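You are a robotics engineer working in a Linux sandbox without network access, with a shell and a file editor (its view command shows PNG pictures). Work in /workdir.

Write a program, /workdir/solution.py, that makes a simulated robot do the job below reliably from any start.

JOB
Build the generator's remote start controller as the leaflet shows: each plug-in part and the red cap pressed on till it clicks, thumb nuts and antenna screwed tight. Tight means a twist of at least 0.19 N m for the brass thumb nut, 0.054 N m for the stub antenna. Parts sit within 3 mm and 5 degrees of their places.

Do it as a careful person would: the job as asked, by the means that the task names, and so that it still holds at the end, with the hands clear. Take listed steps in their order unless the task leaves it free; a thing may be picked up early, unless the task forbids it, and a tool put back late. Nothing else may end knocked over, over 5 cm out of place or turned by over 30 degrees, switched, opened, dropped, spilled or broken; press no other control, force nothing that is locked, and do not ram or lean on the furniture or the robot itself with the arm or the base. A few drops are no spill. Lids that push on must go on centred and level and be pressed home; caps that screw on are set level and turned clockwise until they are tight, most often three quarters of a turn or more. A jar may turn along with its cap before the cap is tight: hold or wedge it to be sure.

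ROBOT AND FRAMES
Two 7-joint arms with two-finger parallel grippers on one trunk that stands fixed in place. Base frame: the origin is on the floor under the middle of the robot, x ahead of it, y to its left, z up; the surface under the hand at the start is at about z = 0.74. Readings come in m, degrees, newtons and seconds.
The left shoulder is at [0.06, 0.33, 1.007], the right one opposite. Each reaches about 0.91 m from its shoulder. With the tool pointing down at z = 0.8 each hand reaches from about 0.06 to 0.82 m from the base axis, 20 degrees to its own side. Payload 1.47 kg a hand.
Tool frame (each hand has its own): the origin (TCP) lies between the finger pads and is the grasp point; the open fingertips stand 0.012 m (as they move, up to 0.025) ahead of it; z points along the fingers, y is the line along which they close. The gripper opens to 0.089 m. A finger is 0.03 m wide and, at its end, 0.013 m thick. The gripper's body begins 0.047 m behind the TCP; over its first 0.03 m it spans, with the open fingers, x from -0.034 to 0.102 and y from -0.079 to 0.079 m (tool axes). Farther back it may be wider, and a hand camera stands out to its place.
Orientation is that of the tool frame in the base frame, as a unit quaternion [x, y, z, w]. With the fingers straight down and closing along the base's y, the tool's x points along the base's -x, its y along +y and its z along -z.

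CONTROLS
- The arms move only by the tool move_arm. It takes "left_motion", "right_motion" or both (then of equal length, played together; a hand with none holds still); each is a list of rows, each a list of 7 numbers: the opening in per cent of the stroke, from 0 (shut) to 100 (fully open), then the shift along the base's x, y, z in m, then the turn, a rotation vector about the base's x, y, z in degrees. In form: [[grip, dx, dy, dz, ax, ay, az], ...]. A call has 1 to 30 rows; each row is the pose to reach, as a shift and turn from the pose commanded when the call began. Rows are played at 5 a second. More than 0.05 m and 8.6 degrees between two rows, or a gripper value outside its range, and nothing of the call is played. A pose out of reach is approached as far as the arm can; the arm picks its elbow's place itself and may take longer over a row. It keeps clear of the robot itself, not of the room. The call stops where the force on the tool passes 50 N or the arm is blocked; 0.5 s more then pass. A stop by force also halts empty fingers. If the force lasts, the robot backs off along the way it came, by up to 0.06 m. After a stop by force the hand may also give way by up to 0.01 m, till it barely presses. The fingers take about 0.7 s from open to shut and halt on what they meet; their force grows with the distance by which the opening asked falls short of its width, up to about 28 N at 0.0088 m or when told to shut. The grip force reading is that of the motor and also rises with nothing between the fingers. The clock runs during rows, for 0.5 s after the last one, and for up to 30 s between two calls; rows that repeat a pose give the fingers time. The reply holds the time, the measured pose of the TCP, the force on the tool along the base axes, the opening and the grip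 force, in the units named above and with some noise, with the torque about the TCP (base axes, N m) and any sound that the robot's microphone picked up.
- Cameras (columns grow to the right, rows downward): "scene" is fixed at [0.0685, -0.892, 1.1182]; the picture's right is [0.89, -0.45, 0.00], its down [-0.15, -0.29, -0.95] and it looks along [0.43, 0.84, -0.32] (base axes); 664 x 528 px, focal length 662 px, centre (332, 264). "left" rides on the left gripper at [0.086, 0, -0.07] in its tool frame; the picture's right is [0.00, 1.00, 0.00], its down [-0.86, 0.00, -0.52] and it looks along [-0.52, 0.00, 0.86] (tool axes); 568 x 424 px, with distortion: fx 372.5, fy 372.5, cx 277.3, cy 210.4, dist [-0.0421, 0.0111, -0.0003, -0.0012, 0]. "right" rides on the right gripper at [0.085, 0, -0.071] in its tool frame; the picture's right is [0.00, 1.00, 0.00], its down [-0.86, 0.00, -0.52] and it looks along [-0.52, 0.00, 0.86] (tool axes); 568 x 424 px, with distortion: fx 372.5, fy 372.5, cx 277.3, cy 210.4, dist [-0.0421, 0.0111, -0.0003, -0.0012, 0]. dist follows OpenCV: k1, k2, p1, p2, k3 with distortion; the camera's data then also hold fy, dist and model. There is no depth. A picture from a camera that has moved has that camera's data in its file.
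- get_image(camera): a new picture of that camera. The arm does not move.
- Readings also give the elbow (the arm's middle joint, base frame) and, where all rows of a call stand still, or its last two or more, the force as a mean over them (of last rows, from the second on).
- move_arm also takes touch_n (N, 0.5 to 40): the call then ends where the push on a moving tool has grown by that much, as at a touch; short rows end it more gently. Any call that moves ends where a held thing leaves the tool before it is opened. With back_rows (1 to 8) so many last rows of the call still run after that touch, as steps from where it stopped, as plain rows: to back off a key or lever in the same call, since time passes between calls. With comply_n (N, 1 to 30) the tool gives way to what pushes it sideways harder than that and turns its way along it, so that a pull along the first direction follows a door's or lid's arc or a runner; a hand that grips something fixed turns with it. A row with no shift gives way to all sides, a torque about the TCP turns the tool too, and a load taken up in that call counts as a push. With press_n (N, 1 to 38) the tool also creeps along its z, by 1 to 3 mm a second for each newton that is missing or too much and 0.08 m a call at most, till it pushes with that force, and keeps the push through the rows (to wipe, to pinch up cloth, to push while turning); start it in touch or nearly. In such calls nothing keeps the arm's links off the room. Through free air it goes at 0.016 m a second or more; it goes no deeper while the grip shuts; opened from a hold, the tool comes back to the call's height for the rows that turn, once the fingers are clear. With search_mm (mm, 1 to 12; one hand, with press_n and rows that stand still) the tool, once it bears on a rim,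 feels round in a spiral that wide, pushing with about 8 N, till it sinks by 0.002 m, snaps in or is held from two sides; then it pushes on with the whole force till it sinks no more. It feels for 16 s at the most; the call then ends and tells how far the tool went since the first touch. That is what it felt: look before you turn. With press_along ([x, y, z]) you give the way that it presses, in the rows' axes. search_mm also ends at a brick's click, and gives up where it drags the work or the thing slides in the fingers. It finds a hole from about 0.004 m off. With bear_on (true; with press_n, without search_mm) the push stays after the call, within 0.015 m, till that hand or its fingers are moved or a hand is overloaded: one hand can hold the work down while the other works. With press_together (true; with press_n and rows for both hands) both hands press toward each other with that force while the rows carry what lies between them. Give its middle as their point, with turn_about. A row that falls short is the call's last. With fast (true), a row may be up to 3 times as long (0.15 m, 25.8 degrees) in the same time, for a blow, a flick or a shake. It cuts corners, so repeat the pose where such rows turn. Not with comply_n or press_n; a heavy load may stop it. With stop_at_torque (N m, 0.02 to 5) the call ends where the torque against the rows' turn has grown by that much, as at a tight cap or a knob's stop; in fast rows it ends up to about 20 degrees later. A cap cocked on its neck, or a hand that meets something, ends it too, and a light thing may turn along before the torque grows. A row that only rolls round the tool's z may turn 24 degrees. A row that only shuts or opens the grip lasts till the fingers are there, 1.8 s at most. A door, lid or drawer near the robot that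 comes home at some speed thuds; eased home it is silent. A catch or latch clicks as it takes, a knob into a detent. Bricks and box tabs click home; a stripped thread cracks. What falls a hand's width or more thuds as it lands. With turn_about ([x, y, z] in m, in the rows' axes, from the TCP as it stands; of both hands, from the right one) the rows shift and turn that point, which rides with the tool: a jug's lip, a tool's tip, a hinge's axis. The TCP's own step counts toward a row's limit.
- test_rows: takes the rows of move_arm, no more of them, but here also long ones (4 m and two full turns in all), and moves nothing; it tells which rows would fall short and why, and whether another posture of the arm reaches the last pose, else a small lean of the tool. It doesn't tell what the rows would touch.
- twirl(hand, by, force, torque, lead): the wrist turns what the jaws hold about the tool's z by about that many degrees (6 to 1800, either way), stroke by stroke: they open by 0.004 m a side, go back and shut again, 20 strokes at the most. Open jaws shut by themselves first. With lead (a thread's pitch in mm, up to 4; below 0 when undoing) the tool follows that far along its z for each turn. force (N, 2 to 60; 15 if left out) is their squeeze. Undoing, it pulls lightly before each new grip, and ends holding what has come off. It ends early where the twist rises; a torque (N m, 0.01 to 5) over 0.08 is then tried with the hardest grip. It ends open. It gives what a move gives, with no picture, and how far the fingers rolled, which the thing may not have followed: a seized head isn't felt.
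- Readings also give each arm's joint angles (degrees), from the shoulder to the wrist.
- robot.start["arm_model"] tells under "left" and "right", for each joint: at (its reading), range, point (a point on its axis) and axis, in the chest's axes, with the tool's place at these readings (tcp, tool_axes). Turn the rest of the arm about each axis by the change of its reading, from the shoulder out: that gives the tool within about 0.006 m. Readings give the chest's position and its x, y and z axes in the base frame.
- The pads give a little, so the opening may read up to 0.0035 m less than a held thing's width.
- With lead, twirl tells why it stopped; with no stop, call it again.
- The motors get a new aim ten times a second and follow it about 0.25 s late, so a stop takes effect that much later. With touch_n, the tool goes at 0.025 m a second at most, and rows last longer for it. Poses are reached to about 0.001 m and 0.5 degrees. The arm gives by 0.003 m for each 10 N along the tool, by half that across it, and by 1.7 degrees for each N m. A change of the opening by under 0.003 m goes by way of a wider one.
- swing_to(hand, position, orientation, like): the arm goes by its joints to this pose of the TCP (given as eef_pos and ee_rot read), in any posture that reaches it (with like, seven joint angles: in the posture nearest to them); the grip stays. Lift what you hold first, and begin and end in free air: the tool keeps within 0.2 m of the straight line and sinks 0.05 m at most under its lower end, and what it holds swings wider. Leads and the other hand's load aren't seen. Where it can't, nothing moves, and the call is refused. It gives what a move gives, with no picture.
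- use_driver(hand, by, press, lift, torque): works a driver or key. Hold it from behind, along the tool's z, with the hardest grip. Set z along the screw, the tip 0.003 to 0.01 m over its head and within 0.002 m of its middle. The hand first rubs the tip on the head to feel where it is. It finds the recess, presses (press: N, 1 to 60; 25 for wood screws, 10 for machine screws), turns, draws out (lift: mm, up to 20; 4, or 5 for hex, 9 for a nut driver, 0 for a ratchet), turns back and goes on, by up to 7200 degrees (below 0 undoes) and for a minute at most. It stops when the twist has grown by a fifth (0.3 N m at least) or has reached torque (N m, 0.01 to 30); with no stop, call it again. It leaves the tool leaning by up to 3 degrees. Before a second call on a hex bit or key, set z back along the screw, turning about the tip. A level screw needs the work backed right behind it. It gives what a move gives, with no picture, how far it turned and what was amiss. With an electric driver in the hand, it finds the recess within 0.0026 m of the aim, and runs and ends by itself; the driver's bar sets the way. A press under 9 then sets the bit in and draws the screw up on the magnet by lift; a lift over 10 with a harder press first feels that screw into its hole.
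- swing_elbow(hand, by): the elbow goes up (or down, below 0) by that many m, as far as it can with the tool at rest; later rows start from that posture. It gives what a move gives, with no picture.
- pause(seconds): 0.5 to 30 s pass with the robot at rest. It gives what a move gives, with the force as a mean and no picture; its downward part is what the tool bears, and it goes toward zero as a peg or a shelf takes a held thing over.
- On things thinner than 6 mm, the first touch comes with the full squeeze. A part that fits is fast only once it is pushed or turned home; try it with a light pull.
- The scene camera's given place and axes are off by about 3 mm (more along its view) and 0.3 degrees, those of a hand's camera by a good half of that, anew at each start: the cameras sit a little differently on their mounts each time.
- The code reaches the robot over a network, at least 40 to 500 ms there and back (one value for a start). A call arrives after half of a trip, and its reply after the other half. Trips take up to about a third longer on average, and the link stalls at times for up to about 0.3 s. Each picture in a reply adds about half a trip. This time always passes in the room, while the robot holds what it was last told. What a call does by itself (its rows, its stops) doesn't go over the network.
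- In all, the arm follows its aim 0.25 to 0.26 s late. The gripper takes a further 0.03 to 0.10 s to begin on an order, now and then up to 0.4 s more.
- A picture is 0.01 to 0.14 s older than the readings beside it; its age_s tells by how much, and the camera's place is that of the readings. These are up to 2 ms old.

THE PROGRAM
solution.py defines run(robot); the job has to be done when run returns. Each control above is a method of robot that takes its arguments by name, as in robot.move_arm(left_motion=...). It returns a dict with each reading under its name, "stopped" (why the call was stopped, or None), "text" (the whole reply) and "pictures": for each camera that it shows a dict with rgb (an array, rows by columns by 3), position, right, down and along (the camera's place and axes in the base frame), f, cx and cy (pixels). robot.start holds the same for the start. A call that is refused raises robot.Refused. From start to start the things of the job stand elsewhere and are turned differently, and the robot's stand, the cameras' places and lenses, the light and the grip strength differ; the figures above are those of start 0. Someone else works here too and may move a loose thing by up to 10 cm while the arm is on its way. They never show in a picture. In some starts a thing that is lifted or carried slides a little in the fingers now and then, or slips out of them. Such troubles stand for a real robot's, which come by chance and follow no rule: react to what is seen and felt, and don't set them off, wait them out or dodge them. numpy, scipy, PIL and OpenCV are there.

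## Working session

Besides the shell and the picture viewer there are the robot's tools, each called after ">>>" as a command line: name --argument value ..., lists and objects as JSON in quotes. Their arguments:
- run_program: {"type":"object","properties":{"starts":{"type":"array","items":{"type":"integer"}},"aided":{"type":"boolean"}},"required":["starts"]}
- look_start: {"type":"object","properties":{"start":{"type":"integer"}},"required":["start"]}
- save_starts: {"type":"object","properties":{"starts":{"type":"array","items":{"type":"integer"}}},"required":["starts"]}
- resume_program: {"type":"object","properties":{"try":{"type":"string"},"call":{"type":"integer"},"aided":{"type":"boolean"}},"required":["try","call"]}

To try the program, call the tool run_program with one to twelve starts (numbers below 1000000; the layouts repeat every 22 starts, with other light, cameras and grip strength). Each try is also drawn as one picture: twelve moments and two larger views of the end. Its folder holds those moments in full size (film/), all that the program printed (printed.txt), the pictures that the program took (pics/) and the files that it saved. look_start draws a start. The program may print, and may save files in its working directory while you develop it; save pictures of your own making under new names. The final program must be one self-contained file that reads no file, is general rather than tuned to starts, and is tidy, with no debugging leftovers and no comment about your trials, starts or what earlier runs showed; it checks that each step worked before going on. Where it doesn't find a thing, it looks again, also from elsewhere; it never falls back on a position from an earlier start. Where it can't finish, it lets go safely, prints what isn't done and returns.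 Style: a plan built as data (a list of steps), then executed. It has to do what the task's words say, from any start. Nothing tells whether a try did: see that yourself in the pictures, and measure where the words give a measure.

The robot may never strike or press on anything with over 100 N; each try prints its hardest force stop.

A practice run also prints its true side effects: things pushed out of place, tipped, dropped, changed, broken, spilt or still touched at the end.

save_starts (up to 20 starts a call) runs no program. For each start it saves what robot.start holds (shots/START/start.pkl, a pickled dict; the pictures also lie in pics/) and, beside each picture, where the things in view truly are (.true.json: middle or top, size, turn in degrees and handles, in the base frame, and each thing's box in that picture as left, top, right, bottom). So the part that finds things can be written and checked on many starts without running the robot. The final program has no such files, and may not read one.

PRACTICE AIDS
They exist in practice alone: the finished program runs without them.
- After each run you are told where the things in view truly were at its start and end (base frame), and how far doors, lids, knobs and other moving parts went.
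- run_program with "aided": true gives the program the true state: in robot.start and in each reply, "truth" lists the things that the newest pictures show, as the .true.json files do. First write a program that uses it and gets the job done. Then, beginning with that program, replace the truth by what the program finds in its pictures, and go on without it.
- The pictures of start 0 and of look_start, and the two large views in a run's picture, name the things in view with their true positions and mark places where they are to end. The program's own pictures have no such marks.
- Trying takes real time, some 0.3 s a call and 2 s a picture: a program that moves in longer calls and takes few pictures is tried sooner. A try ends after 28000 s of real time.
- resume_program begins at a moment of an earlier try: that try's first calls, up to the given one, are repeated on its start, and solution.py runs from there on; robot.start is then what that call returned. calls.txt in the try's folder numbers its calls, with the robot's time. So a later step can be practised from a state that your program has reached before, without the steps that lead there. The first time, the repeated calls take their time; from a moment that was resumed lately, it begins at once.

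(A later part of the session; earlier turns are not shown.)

View /workdir/v/a.png

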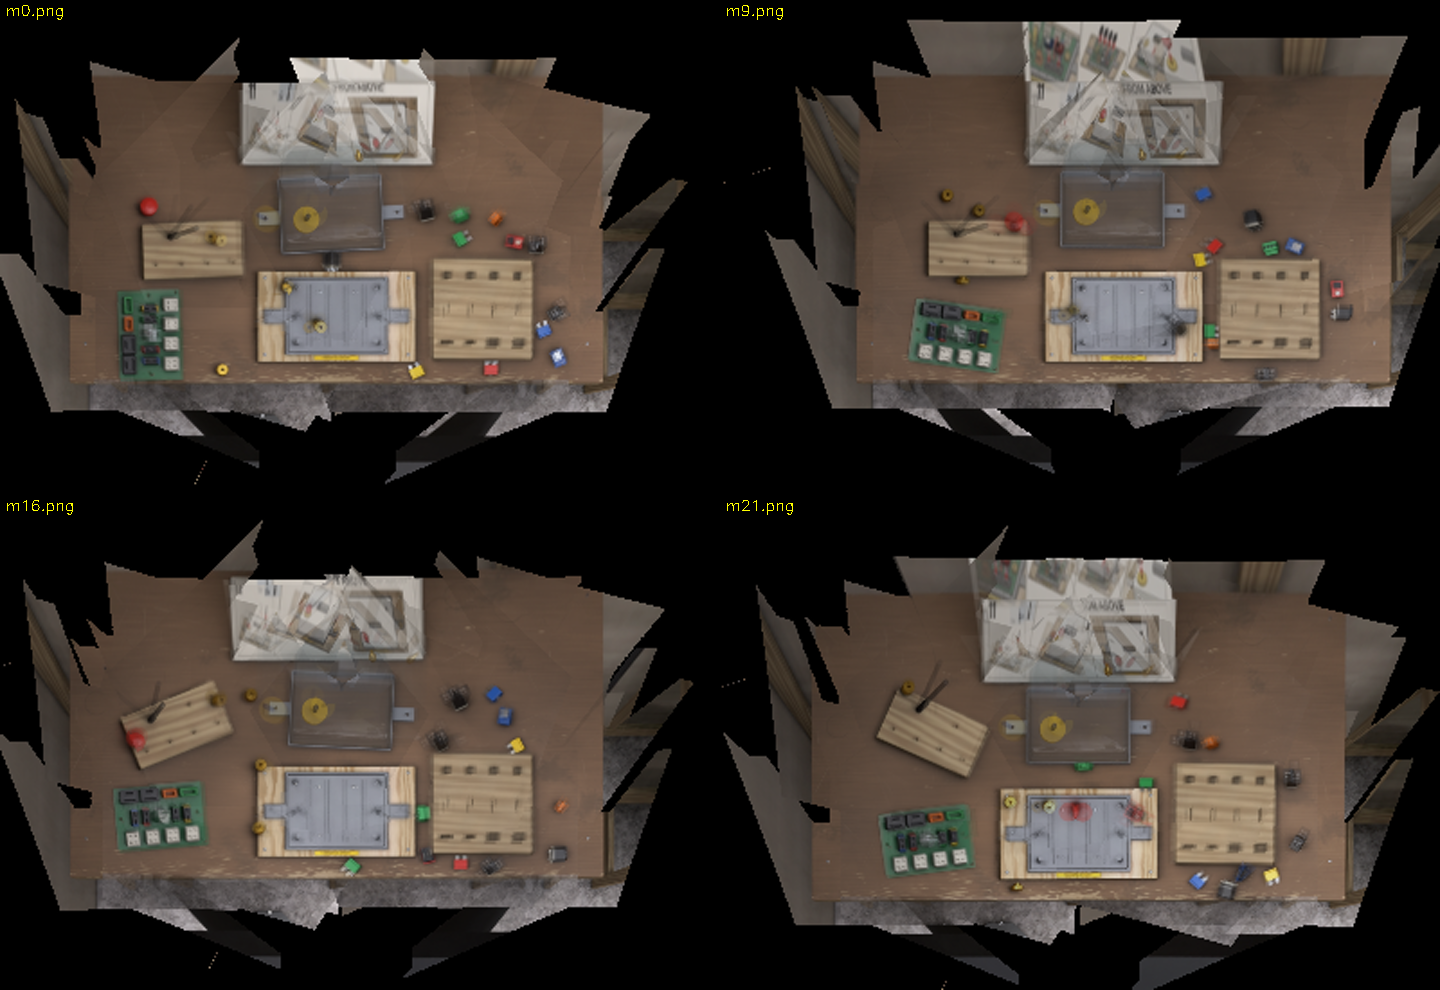

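```bash
cd /workdir && ls && ls src && wc -l src/*.py && cat mk.sh && cat src/a_geom.py src/b_shape.py
```

```text
__pycache__
cal.pkl
colours.pkl
crops.py
dev.py
dims0.pkl
dims1.pkl
fake.py
fix.pkl
mk.sh
mont.py
old
pics
runs
shots
solution.py
src
start0
t1.py
t2.py
t3.py
t_kin.py
v
x_cal.py
x_common.py
x_dev.py
x_geo.py
x_geo2.py
x_survey.py
x_survey2.py
a_geom.py
b_shape.py
c_models.py
d_view.py
e_kinds.py
f_terrain.py
g_kin.py
h_arm.py
i_search.py
k_station.py
  103 src/a_geom.py
  180 src/b_shape.py
  145 src/c_models.py
  181 src/d_view.py
   54 src/e_kinds.py
   70 src/f_terrain.py
   65 src/g_kin.py
   86 src/h_arm.py
  225 src/i_search.py
   86 src/k_station.py
 1195 total
#!/bin/bash
cd /workdir
( echo "import os; os.environ['OMP_NUM_THREADS']=os.environ['OPENBLAS_NUM_THREADS']='1'"; cat src/[a-y]_*.py x_dev.py "$@" ) > solution.py
python3 -m py_compile solution.py && wc -l solution.py
import functools
import itertools
import math
from types import SimpleNamespace

import cv2
import numpy as np
from scipy import ndimage
from scipy.spatial import ConvexHull
from scipy.spatial.transform import Rotation

MM = 1e-3
X, Y, Z = np.eye(3)


# ---------------------------------------------------------------- poses

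def unit(v):
    v = np.asarray(v, float)
    return v / np.maximum(np.linalg.norm(v, axis=-1, keepdims=True), 1e-12)


def rot(axis, degrees):
    return Rotation.from_rotvec(unit(axis) * math.radians(degrees)).as_matrix()


def pose(R=None, p=(0, 0, 0)):
    T = np.eye(4)
    if R is not None:
        T[:3, :3] = R
    T[:3, 3] = p
    return T


def shift(x=0.0, y=0.0, z=0.0):
    return pose(p=(x, y, z))


def turn(axis, degrees):
    return pose(rot(axis, degrees))


def inv(T):
    return np.linalg.inv(T)


def apply(T, points):
    """Points (n x 3, or one) under a pose or under a stack of poses."""
    points = np.asarray(points)
    if points.ndim == 1:
        return T[..., :3, :3] @ points + T[..., :3, 3]
    return points @ np.swapaxes(T[..., :3, :3], -1, -2) + T[..., None, :3, 3]


def rotvec(R):
    return Rotation.from_matrix(R).as_rotvec()


def angle_between(A, B):
    """Degrees between the orientations of two poses."""
    cosine = (np.einsum('...ij,...ij->...', A[..., :3, :3], B[..., :3, :3]) - 1) / 2
    return np.degrees(np.arccos(np.clip(cosine, -1, 1)))


def distance(A, B):
    return np.linalg.norm(A[..., :3, 3] - B[..., :3, 3], axis=-1)


def tilt_of(T):
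    """Degrees by which a pose's z leans from the vertical."""
    return np.degrees(np.arccos(np.clip(T[..., 2, 2], -1, 1)))


def yaw_of(T):
    return math.degrees(math.atan2(T[1, 0], T[0, 0]))


def nudge(T, step):
    """A pose shifted by step[:3] and turned about its own origin by step[3:] (outer axes)."""
    step = np.asarray(step, float)
    out = np.array(np.broadcast_to(T, step.shape[:-1] + (4, 4)))
    spin = Rotation.from_rotvec(step[..., 3:].reshape(-1, 3)).as_matrix()
    out[..., :3, :3] = spin.reshape(step.shape[:-1] + (3, 3)) @ out[..., :3, :3]
    out[..., :3, 3] += step[..., :3]
    return out


def step_between(A, B):
    return np.r_[B[:3, 3] - A[:3, 3], rotvec(B[:3, :3] @ A[:3, :3].T)]


def align(a, b):
    """The smallest rotation that takes direction a to direction b."""
    a, b = unit(a), unit(b)
    axis = np.cross(a, b)
    if np.linalg.norm(axis) < 1e-8:
        axis = np.cross(a, X if abs(a[0]) < 0.9 else Y)
    return rot(axis, math.degrees(math.acos(np.clip(a @ b, -1, 1))))


def heading(degrees):
    return np.array([math.cos(math.radians(degrees)), math.sin(math.radians(degrees)), 0.0])


# ---------------------------------------------------------------- shapes (given in mm)

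def sphere_points(count):
    k = np.arange(count)
    z = 1 - (2 * k + 1) / count
    return np.c_[np.sqrt(1 - z * z)[:, None] * np.c_[np.cos(2.4 * k), np.sin(2.4 * k)], z]


SIGHTS = sphere_points(300)


class Solid:
    """A convex solid between two level polygons. Flat ones are marks on a surface."""

    def __init__(self, lower, upper, material, smooth=False):
        n = len(lower)
        self.material = material
        self.corners = v = np.vstack([lower, upper]) * MM
        ring = np.arange(n)
        after, before = np.roll(ring, -1), np.roll(ring, 1)
        sides = unit(np.cross(v[after] - v[ring], v[ring + n] - v[ring]))
        self.normals = np.vstack([sides, -Z, Z])
        self.offsets = np.r_[np.sum(sides * v[:n], 1), -v[0, 2], v[n, 2]]
        self.faces = [[i, j, j + n, i + n] for i, j in zip(ring, after)] + [list(ring), list(ring + n)]
        # each edge: its two corners, its two faces, and whether it shows only as an outline
        self.edges = np.vstack([np.c_[ring, after, ring, 0 * ring + n, 0 * ring],
                                np.c_[ring + n, after + n, ring, 0 * ring + n + 1, 0 * ring],
                                np.c_[ring, ring + n, before, ring, 0 * ring + smooth]])
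        self.flat = np.ptp(v, axis=0).min() < 0.15 * MM

    def face_points(self, face, pitch):
        """Points spread over a face, and the area that each stands for."""
        v = self.corners[self.faces[face]]
        area = np.linalg.norm(np.cross(v, np.roll(v, -1, 0)).sum(0)) / 2
        k = np.arange(max(1, round(area / pitch ** 2)))[:, None]
        s, t = (k + 0.5) / len(k), (0.5 + 0.618034 * k) % 1
        if len(v) == 4:
            s, t = (s, t) if np.linalg.norm(v[1] - v[0]) > np.linalg.norm(v[3] - v[0]) else (t, s)
            points = (v[0] * (1 - s) + v[1] * s) * (1 - t) + (v[3] * (1 - s) + v[2] * s) * t
        else:
            radius = np.linalg.norm(v[0] - v.mean(0)) * np.sqrt(s) * (len(k) > 1)
            points = v.mean(0) + radius * (np.cos(2 * np.pi * t) * X + np.sin(2 * np.pi * t) * Y)
        return points, area / len(points)


def box(material, width, depth, z0, z1, x=0.0, y=0.0, top=None):
    corners = np.array([(-1, -1), (1, -1), (1, 1), (-1, 1)]) / 2
    width1, depth1, x1, y1 = top or (width, depth, x, y)
    return Solid(np.c_[corners * (width, depth) + (x, y), [z0] * 4],
                 np.c_[corners * (width1, depth1) + (x1, y1), [z1] * 4], material)


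def disc(material, diameter, z0, z1, x=0.0, y=0.0, top=None):
    a = np.linspace(0, 2 * np.pi, 24 if diameter > 12 else 12, endpoint=False)
    ring = np.c_[np.cos(a), np.sin(a)] / 2
    return Solid(np.c_[ring * diameter + (x, y), 0 * a + z0], np.c_[ring * (top or diameter) + (x, y), 0 * a + z1],
                 material, smooth=True)


def patch(material, width, depth, z, x=0.0, y=0.0):
    return box(material, width, depth, z, z + 0.05, x, y)


def spot(material, diameter, z, x=0.0, y=0.0):
    return disc(material, diameter, z, z + 0.05, x, y)


class Hull:
    """The planes of several placed convex solids, to tell what they hide or contain."""

    def __init__(self, placed):
        self.placed = placed
        if placed:
            normals = [s.normals @ T[:3, :3].T for s, T in placed]
            self.offsets = np.concatenate([s.offsets + n @ T[:3, 3] for n, (s, T) in zip(normals, placed)]).astype(np.float32)
            self.normals = np.vstack(normals).astype(np.float32)
            self.first = np.cumsum([0] + [len(n) for n in normals[:-1]])

    def heights(self, points):
        return self.normals @ points.T.astype(np.float32) - self.offsets[:, None]

    def depth(self, points):
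        """How deep each point lies inside (below 0: outside)."""
        if not self.placed:
            return np.full(len(points), -1.0)
        return -np.maximum.reduceat(self.heights(points), self.first).min(0)

    def hides(self, points, eye, margin=-0.1 * MM):
        """Whether the solids, grown by the margin, lie between the eye and each point."""
        if not self.placed or not len(points):
            return np.zeros(len(points), bool)
        here = self.heights(points) - np.float32(margin)
        slope = self.heights(eye[None]) - np.float32(margin) - here
        t = -here / np.where(np.abs(slope) < 1e-9, np.float32(1e-9), slope)
        enters = np.maximum.reduceat(np.where(slope < 0, t, 0), self.first)
        leaves = np.minimum.reduceat(np.where(slope >= 0, t, 1), self.first)
        return (np.maximum(enters, 0) < np.minimum(leaves, 1)).any(0)


class Shape:
    """A thing made of solids, with points along its edges and on its faces, `pitch` mm apart."""

    def __init__(self, solids, pitch):
        self.solids, self.pitch = solids, pitch * MM
        self.bulk = [s for s in solids if not s.flat]
        self.opaque = [s for s in self.bulk if s.material != 'clear']
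        self.hull = Hull([(s, np.eye(4)) for s in self.opaque])
        self.corners = np.vstack([s.corners for s in self.bulk])
        self.low, self.high = self.corners.min(0), self.corners.max(0)
        self.middle = (self.low + self.high) / 2
        self.radius = np.linalg.norm(self.corners - self.middle, axis=1).max()

    def shown_faces(self, solid):
        if solid.material == 'clear':
            return []
        if not solid.flat:
            return range(len(solid.faces))
        broad = np.abs(solid.normals[:, np.argmin(np.ptp(solid.corners, axis=0))]) > 0.9
        return np.flatnonzero(broad & (self.hull.depth(solid.corners.mean(0) + 0.3 * MM * solid.normals) < 0))

    def edges(self):
        rows = []
        for solid in self.solids:
            shown = self.shown_faces(solid)
            for i, j, f, g, outline in solid.edges:
                a, b = solid.corners[i], solid.corners[j]
                length = np.linalg.norm(b - a)
                if length > 0.5 * MM and (f in shown or g in shown):
                    f, g = (f, g) if f in shown else (g, f)
                    dark = solid.flat and solid.material in ('hole', 'slot')
                    n = max(1, round(2 * length / self.pitch))
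                    facing = solid.normals[f if solid.flat else g]
                    row = np.r_[(b - a) / n, solid.normals[f], facing, solid.normals[g] * dark, outline]
                    rows += [np.r_[a + (b - a) * (k + 0.5) / n, row] for k in range(n)]
        rows = np.array(rows)
        rows = rows[self.hull.depth(rows[:, :3]) < 0.1 * MM]
        points, spans, one_side, other_side, lighter_side = np.split(rows[:, :15], 5, axis=1)
        return SimpleNamespace(points=points, spans=spans, one_side=one_side, other_side=other_side,
                               lighter_side=lighter_side, outline_only=rows[:, 15] > 0)

    def skin(self):
        marks = Hull([(s, np.eye(4)) for s in self.solids if s.flat])
        points, areas, materials = [], [], []
        for solid in self.solids:
            for face in self.shown_faces(solid):
                spread, area = solid.face_points(face, self.pitch)
                outside = spread + 0.03 * MM * solid.normals[face]
                spread = spread[(self.hull.depth(outside) < 0) & (marks.depth(outside) < 0)]
                points.append(spread)
                areas.append(np.tile(area * solid.normals[face], (len(spread), 1)))
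                materials += [solid.material] * len(spread)
        return SimpleNamespace(points=np.vstack(points), areas=np.vstack(areas), materials=np.array(materials))

    def looks(self):
        """A few hundred of the skin's points, and the area (mm2) that each shows along each of the SIGHTS."""
        skin, large = self.skin, self.radius > 0.06
        count = 900 if large else 450
        size = np.linalg.norm(skin.areas, axis=1) * (unit(skin.areas)[:, 2] > -0.5 if large else 1)
        picks, counts = np.unique(np.searchsorted(np.cumsum(size), np.linspace(0, size.sum(), count + 2)[1:-1]), return_counts=True)
        points, areas = skin.points[picks], unit(skin.areas[picks]) * counts[:, None] * size.sum() / count / MM ** 2
        shown = [np.maximum(areas @ sight, 0) * ~self.hull.hides(points, 100 * sight) for sight in SIGHTS]
        return SimpleNamespace(points=points.astype(np.float32), areas=np.array(shown, np.float32),
                               materials=np.array([MATERIAL_INDEX[m] for m in skin.materials[picks]]))

    def outside(self):
        """Points all over the shape, to check for collisions."""
        return np.vstack([self.corners, self.edges.points[::2], self.skin.points])

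    def edges_seen(self, eye):
        """The edge points that show from a place given in the shape's own frame."""
        edges = self.edges
        sight = unit(eye - edges.points)
        a, b = np.sum(sight * edges.one_side, 1), np.sum(sight * edges.other_side, 1)
        seen = np.flatnonzero(np.where(edges.outline_only, a * b < 0, np.maximum(a, b) > 0.05))
        return seen[~self.hull.hides(edges.points[seen], eye)]
```

```bash
cd /workdir && cat src/c_models.py src/e_kinds.py
```

```text
# ---------------------------------------------------------------- the things of the job
# Each has x to the right and y away from the robot when it is in its place. A part's
# origin is the middle of the face that it rests on there.

SIDES = (-1, 1)
CORNERS = list(itertools.product(SIDES, SIDES))
PLATE_TOP, POST_TOP, SOCKET_TOP, BOARD_TOP, COVER_TOP, EAR_TOP, TRAY_TOP = 16, 26, 15, 1.6, 69, 3, 18.5
BOARD_STUD, EAR_STUD = 87, 148
RELAY_X, RELAY_Y, FRONT_Y = (-66, -22, 22, 66), 46, -48
FUSE_X = {'yellow': -58, 'green': -33, 'red': 33, 'blue': 58}
BLOCK_X, BLOCK_POLES = {'green': -66, 'orange': -24}, {'green': 4, 'orange': 3}
MODULE_X = {'blue': 21, 'red': 66}
CAP_STEM, ANTENNA_STUD = (-75, -45), (80, 50)
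TRAY_SLOTS = (-78, -26, 26, 78)


def base_shape():
    solids = [box('wood', 344, 198, 0, 12), box('grey', 230, 170, 12, PLATE_TOP), patch('yellow', 100, 10.5, 12, 0, -93.3),
              disc('metal', 4.8, POST_TOP, 34, -93, 62)]
    for a in SIDES:
        solids += [box('grey', 47, 31, 12, PLATE_TOP, a * 138.5), disc('metal', 4.8, PLATE_TOP, 34, a * EAR_STUD),
                   disc('grey', 12, PLATE_TOP, POST_TOP, a * BOARD_STUD), disc('metal', 4.8, POST_TOP, 42, a * BOARD_STUD),
                   patch('hole', 1.7, 147, PLATE_TOP + 0.5, a * 110.5), patch('hole', 207, 1.7, PLATE_TOP + 0.5, 0, a * 80.6)]
    for a, b in CORNERS:
        solids += [disc('grey', 12, PLATE_TOP, POST_TOP, a * 93, b * 62), spot('metal', 6.2, PLATE_TOP, a * 40, b * 55)]
    return Shape(solids, 9)


def board_shape():
    top = SOCKET_TOP
    solids = [box('pcb', 200, 140, 0, BOARD_TOP), box('metal', 24, 26, BOARD_TOP, 30)]
    solids += [spot('any', 8, BOARD_TOP, x, y) for x, y in ((-BOARD_STUD, 0), (BOARD_STUD, 0), (-93, 62))]
    for x in RELAY_X:
        solids += [box('cream', 27.5, 29.8, BOARD_TOP, top, x, RELAY_Y)]
        solids += [patch('hole', 5.6, 2, top, x + a * 5.6, RELAY_Y + b * 7) for a, b in CORNERS]
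    for colour, x in FUSE_X.items():
        solids += [box('black', 13.2, 31, BOARD_TOP, top, x)]
        for b in SIDES:
            solids += [box(colour, 13.2, 1.7, BOARD_TOP, top, x, b * 16.35), patch('hole', 2.1, 9, top, x, b * 8)]
    for colour, x in BLOCK_X.items():
        width = 7.6 * BLOCK_POLES[colour]
        solids += [box(colour, width + 7.7, 17.8, BOARD_TOP, top, x, FRONT_Y), patch('hole', width - 3, 9.2, top, x, FRONT_Y)]
    for x in MODULE_X.values():
        solids += [box('black', 39.7, 27.7, BOARD_TOP, top, x, FRONT_Y),
                   patch('hole', 25.7, 2.9, top, x, FRONT_Y + 8), patch('hole', 15.6, 2.9, top, x, FRONT_Y - 8)]
    return Shape(solids, 6)


def cover_shape():
    top = COVER_TOP
    solids = [box('clear', 228, 168, 0, top), box('grey', 69, 16.5, top, 88.5),
              disc('yellow', 42, top, 73, *CAP_STEM), disc('black', 7.7, 73, 83, *CAP_STEM),
              disc('brass', 12, top, 71, *ANTENNA_STUD), disc('brass', 5.5, 71, 80, *ANTENNA_STUD)]
    for a in SIDES:
        solids += [box('grey', 229, 2, 0, 5, 0, a * 83.5), box('grey', 2, 165, 0, 5, a * 113.5),
                   box('grey', 47.5, 30, 0, EAR_TOP, a * 138.25), spot('hole', 8, EAR_TOP, a * EAR_STUD)]
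    return Shape(solids, 6)


def tray_shape():
    solids = [box('wood', 220, 220, 1, TRAY_TOP)]
    for x in TRAY_SLOTS:
        solids += [patch('slot', 17.3, 16.9, TRAY_TOP, x, 75), patch('slot', 2.7, 25.8, TRAY_TOP, x)]
    for x, width, depth in ((-80, 28.1, 9.3), (-28, 20.3, 9.3), (23, 25.6, 19.1), (80, 25.6, 19.1)):
        solids += [patch('slot', width, depth, TRAY_TOP, x, -75)]
    return Shape(solids, 10)


def peg_board_shape():
    pegs = [(x, -30) for x in (-84, -28, 28, 84)] + [(-50, 30), (50, 30)]
    return Shape([box('wood', 220, 120, 1, 18)] + [disc('wood', 4.5, 18, 26, *p) for p in pegs], 10)


def leaflet_shape():
    return Shape([box('paper', 424, 210, 0, 264, 0, 105, top=(424, 4, 0, 160))], 24)


def relay_shape():
    return Shape([box('black', 21.6, 27.6, 2.8, 31.7), box('cream', 22.3, 28.3, 0, 2.8), patch('black', 19, 25, -0.05),
                  patch('metal', 16, 14, 31.7)] + [box('metal', 5, 1, -8, 0, a * 5.6, b * 7) for a, b in CORNERS], 4)


def fuse_shape(colour):
    return Shape([box(colour, 7, 28.4, 0, 18.4), box(colour, 9.1, 29.2, 18.4, 21.5)]
                 + [box('metal', 0.9, 8.2, -11.2, 0, 0, b * 8) for b in SIDES], 3.5)


def block_shape(colour):
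    poles = BLOCK_POLES[colour]
    solids = [box(colour, 7.6 * poles - 0.2, 14.9, 0, 17.2), box(colour, 7.6 * poles - 4.2, 7.6, -7.6, 0)]
    for x in 7.6 * (np.arange(poles) - (poles - 1) / 2):
        solids += [spot('metal', 5, 17.2, x, 2), box('black', 4.7, 0.05, 4.4, 11.3, x, -7.475)]
    return Shape(solids, 3.5)


def module_shape(colour):
    on_top = {'blue': [box('metal', 18, 17.7, 9.4, 13.2, -6)],
              'red': [box('black', 12, 16, 9.4, 13.1, -8), disc('cream', 9.9, 9.4, 13.2, 9)]}
    return Shape([box('black', 31, 22.6, 0, 7.8), box(colour, 36, 26, 7.8, 9.4), box('metal', 24, 1.4, -7.2, 0, 0, 8),
                  box('metal', 14, 1.4, -7.2, 0, 0, -8)] + on_top[colour], 3.5)


def nut_shape():
    return Shape([disc('brass', 14, 0, 3.8), disc('brass', 24.4, 3.8, 13.6), spot('hole', 6.4, 13.6), spot('hole', 6.4, -0.05)], 3.5)


def cap_shape():
    return Shape([disc('red', 20, 0, 12), disc('red', 37.8, 12, 19), disc('red', 37.8, 19, 24, top=18), spot('hole', 8, -0.05)], 4.5)


def antenna_shape():
    return Shape([disc('black', 14, 0, 22), disc('black', 14, 22, 27.5, top=9.7), disc('black', 9.7, 27.5, 85, top=8.2)], 4)


def fingertip(gap):
    """How far the fingertips stand ahead of the TCP at an opening."""
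    return (math.sqrt(55 ** 2 - (gap / MM / 2 - 8.9) ** 2) - 30) * MM


@functools.cache
def fingers_shape(gap_mm):
    tip, solids = fingertip(gap_mm * MM) / MM, []
    for b in SIDES:
        y = gap_mm / 2
        solids += [box('black', 31, 7, tip - 38, tip, 0, b * (y + 3.5)), box('black', 15, 6, tip - 38, tip - 7, 0, b * (y + 10))]
    return Shape(solids, 4)


def knuckles(gap_mm):
    tip, y = fingertip(gap_mm * MM) / MM, gap_mm / 2
    return [box('black', 30, 32, tip - 70, tip - 33, 0, b * (y + 16), top=(30, 15, 0, b * (y + 7.5))) for b in SIDES]


@functools.cache
def palm_shape(gap_mm):
    """The gripper behind its fingers, with the camera and the wrist."""
    solids = [box('grey', 76, 96, -155, -44, top=(52, 104, 4, 0)), disc('grey', 78, -270, -155), box('black', 16, 176, -86, -40),
              box('black', 26, 38, -120, -80, -44), box('black', 38, 28, -97, -64, 93), box('black', 40, 12, -120, -88, 55)]
    return Shape(solids + knuckles(gap_mm), 11)


@functools.cache
def gripper_outline(gap_mm):
    return np.vstack([fingers_shape(gap_mm).outside[::4], palm_shape(gap_mm).outside[::2]])

# ---------------------------------------------------------------- kinds of things

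class Kind:
    """A kind of thing: its shape, the material it is spotted by, and in how many turns about z it looks the same."""

    def __init__(self, name, shape, key, folds=1, count=1, loose=True, level=0):
        self.name, self.shape, self.key, self.count, self.loose = name, shape, key, count, loose
        self.level = level * MM
        self.large, self.round = shape.radius > 0.06, folds > 2
        self.symmetries = np.array([turn(Z, 360 * k / folds) for k in range(folds)])

    def key_point(self):
        """The middle of what shows of the key material."""
        skin = self.shape.skin
        weights = (skin.materials == self.key) * np.maximum(skin.areas[:, 2], 0)
        return weights @ skin.points / weights.sum() if self.large else self.shape.middle

    def weight_point(self):
        return np.average([s.corners.mean(0) for s in self.shape.bulk], 0, [ConvexHull(s.corners).volume for s in self.shape.bulk])

    def rests(self):
        """The orientations in which it stays put on a level surface, the upright one first."""
        if self.large:
            return np.eye(4)[None]
        planes = ConvexHull(self.shape.corners).equations
        gaps = -(planes[:, :3] @ self.weight_point + planes[:, 3])
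        downs = []
        for down, gap in sorted(zip(planes[:, :3], gaps), key=lambda pair: pair[0][2]):
            foot = self.weight_point + gap * down
            if (planes[:, :3] @ foot + planes[:, 3]).max() < 0.002 * MM:
                down = np.round(down) if np.abs(down).max() > 0.9997 else down
                if all((self.symmetries[:, :3, :3] @ known @ down).max() < 0.98 for known in downs):
                    downs.append(down)
        return np.array([pose(align(down, -Z)) for down in downs])


BASE = Kind('base', base_shape(), 'grey', loose=False, level=14)
TRAY = Kind('tray', tray_shape(), 'wood', loose=False, level=16)
PEG_BOARD = Kind('peg board', peg_board_shape(), 'wood', loose=False, level=16)
LEAFLET = Kind('leaflet', leaflet_shape(), 'paper', loose=False)
BOARD = Kind('circuit board', board_shape(), 'pcb', level=9)
COVER = Kind('clear cover', cover_shape(), 'yellow', level=78)
FUSES = {c: Kind(f'{c} blade fuse', fuse_shape(c), c, folds=2) for c in FUSE_X}
BLOCKS = {c: Kind(f'{c} terminal block', block_shape(c), c) for c in BLOCK_X}
MODULES = {c: Kind(f'{c} {use} module', module_shape(c), c) for c, use in (('blue', 'wireless'), ('red', 'timer'))}
RELAY = Kind('cube relay', relay_shape(), 'black', folds=2, count=4)
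NUT = Kind('brass thumb nut', nut_shape(), 'brass', folds=24, count=4)
CAP = Kind('red mushroom cap', cap_shape(), 'red', folds=24)
ANTENNA = Kind('stub antenna', antenna_shape(), 'black', folds=24)
PARTS = [*FUSES.values(), *BLOCKS.values(), *MODULES.values(), RELAY, NUT, CAP, ANTENNA]
```

```bash
cd /workdir && cat src/d_view.py src/f_terrain.py
```

```text
# ---------------------------------------------------------------- pictures

class Camera:
    """A hand camera: the correction to its stated place, and its colour cast."""

    def __init__(self):
        self.fix = np.eye(4)
        self.balance = np.ones(3)
        self.materials = self.room = None


class View:
    """A picture, with the gripper that stands in it."""

    def __init__(self, picture, camera, gripper=None):
        self.rgb, self.camera = np.ascontiguousarray(picture['rgb']), camera
        axes = np.array([picture['right'], picture['down'], picture['along']], float).T
        self.stated = pose(Rotation.from_matrix(axes).as_matrix(), picture['position'])
        self.f = np.array([picture['f'], picture.get('fy', picture['f'])], np.float32)
        self.centre = np.array([picture['cx'], picture['cy']], np.float32)
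        self.dist = [float(d) for d in picture.get('dist', [0] * 5)]
        self.size = np.array(self.rgb.shape[1::-1])
        self.gripper = gripper or Hull([])

    @property
    def place(self):
        return self.stated @ self.camera.fix

    @property
    def eye(self):
        return self.place[:3, 3]

    def bins(self):
        return colour_bins(cv2.GaussianBlur(self.rgb.astype(np.float32), (3, 3), 0.6))

    def open(self):
        """The pixels that show the room rather than the gripper."""
        covered = np.zeros(self.rgb.shape[:2], np.uint8)
        for solid, T in self.gripper.placed:
            self.paint(covered, apply(T, solid.corners))
        return np.pad(cv2.dilate(covered, np.ones((13, 13), np.uint8))[1:-1, 1:-1] == 0, 1)

    def paint(self, mask, corners):
        """Fills the outline of a convex solid in a mask."""
        local = apply(inv(self.place), corners)
        if local[:, 2].min() > 0.01:
            cv2.fillConvexPoly(mask, cv2.convexHull(np.round(self.pixels(local)).astype(np.int32)), 1)

    def pixels(self, local):
        """Pixels of points given in the camera's frame."""
        z = np.maximum(local[..., 2], 1e-3)
        x, y = local[..., 0] / z, local[..., 1] / z
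        k1, k2, p1, p2, k3 = self.dist
        r = np.minimum(x * x + y * y, 1.5)
        radial = 1 + r * (k1 + r * (k2 + r * k3)) + 2 * (p1 * y + p2 * x)
        return np.stack([x * radial + p2 * r, y * radial + p1 * r], -1) * self.f + self.centre

    def project(self, points):
        return self.pixels(apply(inv(self.place), points))

    def inside(self, uv, border=3):
        return np.all((uv >= border) & (uv < self.size - border), -1)

    def shows(self, points, others=None, border=3):
        """Whether each point is in the picture and hidden by neither the gripper nor the other things."""
        local = apply(inv(self.place), points)
        keep = self.inside(self.pixels(local), border) & (local[:, 2] > 0.03)
        keep[keep] = ~self.gripper.hides(points[keep], self.eye)
        if others:
            keep[keep] = ~others.hides(points[keep], self.eye, margin=-0.4 * MM)
        return keep


def sample(image, uv, border=0):
    """An image's values at pixels (rows x columns x 2)."""
    return cv2.remap(image, uv.astype(np.float32), None, cv2.INTER_LINEAR, borderValue=border)


def edge_matches(shape, T, view, reach, others=None):
    """Pairs the shape's visible edge points with the picture's edges within `reach` pixels."""
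    place = view.place
    seen = shape.edges_seen(apply(inv(T), view.eye))
    seen = seen[view.shows(apply(T, shape.edges.points[seen]), others, reach + 3)]
    if len(seen) < 3:
        return None
    to_camera = inv(place) @ T
    local = apply(to_camera, shape.edges.points[seen])
    uv = view.pixels(local)
    along = view.pixels(local + shape.edges.spans[seen] @ to_camera[:3, :3].T) - uv
    length = np.linalg.norm(along, axis=1)
    along = unit(along)
    across = along[:, ::-1] * (1, -1)
    lighter = view.pixels(local + MM * shape.edges.lighter_side[seen] @ to_camera[:3, :3].T) - uv
    lighter = np.sign(np.sum(lighter * across, 1))[:, None]
    steps = np.arange(-2 * reach - 2, 2 * reach + 3) / 2
    lines = uv[:, None] + steps[:, None] * across[:, None]
    side = (along * np.minimum(length / 3, 1.5)[:, None])[:, None]
    colours = sum(sample(view.rgb, lines + k * side).astype(np.float32) for k in (-1, 0, 1)) / 3
    change = colours[:, 2:] - colours[:, :-2]
    slope = np.where(lighter == 0, np.linalg.norm(change, axis=2), np.maximum(lighter * change.sum(2), 0) / 1.7)
    slope = cv2.GaussianBlur(slope, (3, 1), 0.7)
    left, mid, right = slope[:, :-2], slope[:, 1:-1], slope[:, 2:]
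    merit = mid ** np.where(lighter == 0, 0.5, 1) * np.exp(-0.5 * (steps[2:-2] / (0.7 * reach)) ** 2)
    merit *= (mid >= left) & (mid > right)
    best = np.arange(len(uv)), merit.argmax(1)
    curve = np.minimum(left[best] - 2 * mid[best] + right[best], -1e-6)
    miss = steps[2:-2][best[1]] + 0.25 * np.clip((left[best] - right[best]) / curve, -1, 1)
    strength = np.where(merit[best] > 0, mid[best] ** 2 / (mid[best] ** 2 + 10.0 ** 2), 0)
    pull = np.c_[across, -np.sum(across * local[:, :2], 1) / local[:, 2]] * (view.f[0] / local[:, 2:])
    weight = strength * np.minimum(length, 4) / (1 + (miss / (0.3 * reach)) ** 2) ** 2
    return SimpleNamespace(points=apply(place, local), local=local, pull=pull, miss=miss, strength=strength,
                           length=length, weight=weight, dark=lighter[:, 0] != 0)


def pose_columns(match, view, origin):
    """How a shift and a turn about `origin` move the matched points across their edges."""
    pull = match.pull @ view.place[:3, :3].T
    return np.hstack([pull, np.cross(match.points - origin, pull)])


FREE = np.array([10 * MM] * 3 + [0.5] * 3)
NEAR = np.array([1 * MM] * 3 + [0.05] * 3)
LEVEL = np.array([10 * MM, 10 * MM, 0.2 * MM, 1e-6, 1e-6, 0.5])
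RESTING = np.array([2 * MM, 2 * MM, 0.2 * MM, 1e-3, 1e-3, 0.1])


def fit_edges(shape, T, views, reaches=(4, 3, 2, 2), others=None, sigma=FREE, anchor=None, axes=np.eye(3)):
    """The pose at which the shape's edges lie on those of the pictures.

    `sigma` (three shifts and three turns, along `axes`) holds it near `anchor`, or else near its first pose."""
    centre = shift(*shape.middle)
    anchor = (T if anchor is None else anchor) @ centre
    frame = np.kron(np.eye(2), axes)
    stiffness = frame @ np.diag(1 / np.asarray(sigma) ** 2) @ frame.T
    for reach in reaches:
        H, g = stiffness, stiffness @ step_between(T @ centre, anchor)
        for view in views:
            match = edge_matches(shape, T, view, reach, others)
            if match:
                J = pose_columns(match, view, apply(T, shape.middle))
                H, g = H + J.T @ (J * match.weight[:, None]), g + J.T @ (match.weight * match.miss)
        T = nudge(T @ centre, np.linalg.solve(H, g)) @ inv(centre)
    return T


def edge_support(shape, T, views, others=None):
    """The length of the shape's edges, in mm, that the pictures confirm, and that they should show."""
    found = total = 0.0
    for view in views:
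        match = edge_matches(shape, T, view, 2, others)
        if match:
            lengths = match.length * match.local[:, 2] / view.f[0] / MM
            found += np.sum(lengths * match.strength * np.exp(-0.5 * (match.miss / 0.8) ** 2))
            total += lengths.sum()
    return found, total


def calibrate(shape, T, views, reaches=(10, 9, 8, 7, 6, 5, 4, 3, 3, 2, 2, 2)):
    """Fits the cameras' corrections together with the pose of a level thing, which it returns."""
    cameras = list(dict.fromkeys(view.camera for view in views))
    first = T
    for reach in reaches:
        stiffness = 1 / np.r_[0.02, 0.02, 1e-3 if reach < 5 else 1e-5, 1e-6, 1e-6, 0.2, ([0.001] * 3 + [0.002] * 3) * len(cameras)] ** 2
        H = np.diag(stiffness)
        g = stiffness * np.concatenate([step_between(T, first)] + [step_between(c.fix, np.eye(4)) for c in cameras])
        for view in views:
            match = edge_matches(shape, T, view, reach)
            if match:
                slots = np.r_[0:6, 6 * cameras.index(view.camera) + np.arange(6, 12)]
                J = np.hstack([pose_columns(match, view, T[:3, 3]), -match.pull, -np.cross(match.local, match.pull)])
                weight = match.weight * np.where(match.dark, 1, 0.05 if reach > 3 else 0.5)
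                H[np.ix_(slots, slots)] += J.T @ (J * weight[:, None])
                g[slots] += J.T @ (weight * match.miss)
        steps = np.linalg.solve(H, g).reshape(-1, 6)
        T = nudge(T, steps[0])
        for camera, step in zip(cameras, steps[1:]):
            camera.fix = camera.fix @ nudge(np.eye(4), step)
    return T

# ---------------------------------------------------------------- what stands on the table

class Thing:
    """A thing of some kind at a pose."""

    def __init__(self, kind, T):
        self.kind, self.name, self.shape, self.T = kind, kind.name, kind.shape, T
        self.fitted = False
        self.raised = None

    @property
    def centre(self):
        return apply(self.T, self.shape.middle)

    def relief(self):
        """The thing's top over the terrain's grid: its first cell and the heights."""
        if self.raised is None or self.raised[0] is not self.T:
            corners = Terrain.cells(apply(self.T, self.shape.corners))
            first = corners.min(0)
            tops = np.zeros(corners.max(0) - first + 1)
            for solid in self.shape.bulk:
                cells = Terrain.cells(apply(self.T, solid.corners))
                (i0, j0), (i1, j1) = cells.min(0), cells.max(0) + 1
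                x, y = Terrain.ORIGIN[0] + MM * np.arange(i0, i1)[:, None], Terrain.ORIGIN[1] + MM * np.arange(j0, j1)
                normals = solid.normals @ self.T[:3, :3].T
                top, bottom = np.inf, -np.inf
                for n, offset in zip(normals, solid.offsets + normals @ self.T[:3, 3]):
                    z = (offset + 0.3 * MM * np.hypot(n[0], n[1]) - n[0] * x - n[1] * y) / (n[2] if abs(n[2]) > 1e-6 else 1e-6)
                    top, bottom = (np.minimum(top, z), bottom) if n[2] >= -1e-6 else (top, np.maximum(bottom, z))
                part = tops[i0 - first[0]:i1 - first[0], j0 - first[1]:j1 - first[1]]
                np.maximum(part, np.where(top >= bottom, top, 0), out=part)
            self.raised = self.T, first, np.round(tops / Terrain.UNIT).astype(np.int16)
        return self.raised[1:]


class Terrain:
    """The height of the table and the things on it, on a 1 mm grid, widened by several radii."""
    ORIGIN, SIZE, UNIT = np.array([0.0, -0.85]), np.array([1200, 1700]), 0.1 * MM
    RADII = (1, 2, 3, 5, 8, 14, 22)

    def __init__(self, table, things):
        self.table = table
        heights = np.full(self.SIZE, round(table / self.UNIT), np.int16)
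        for thing in things:
            (i, j), tops = thing.relief()
            part = heights[i:i + tops.shape[0], j:j + tops.shape[1]]
            np.maximum(part, tops, out=part)
        self.layers = {0: heights}
        for radius in range(1, self.RADII[-1] + 1):
            heights = cv2.dilate(heights, cv2.getStructuringElement(cv2.MORPH_CROSS if radius % 2 else cv2.MORPH_RECT, (3, 3)))
            if radius in self.RADII:
                self.layers[radius] = heights

    @classmethod
    def cells(cls, points):
        return np.clip(((points[..., :2] - cls.ORIGIN) / MM + 0.5).astype(int), 0, cls.SIZE - 1)

    def height(self, points, radius=0):
        cells = self.cells(points)
        return self.layers[radius][cells[..., 0], cells[..., 1]] * self.UNIT

    def room(self, points, steep=1.0):
        """The clearance of each set of points (sets x points x 3). Room below them counts `steep` times."""
        cells = self.cells(points) @ (self.SIZE[1], 1)
        room = np.full(points.shape[:-2], -np.inf)
        for radius, heights in self.layers.items():
            above = (points[..., 2] - heights.ravel()[cells] * self.UNIT).min(-1)
            room = np.maximum(room, np.minimum(radius * MM, steep * above))
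        return room
```

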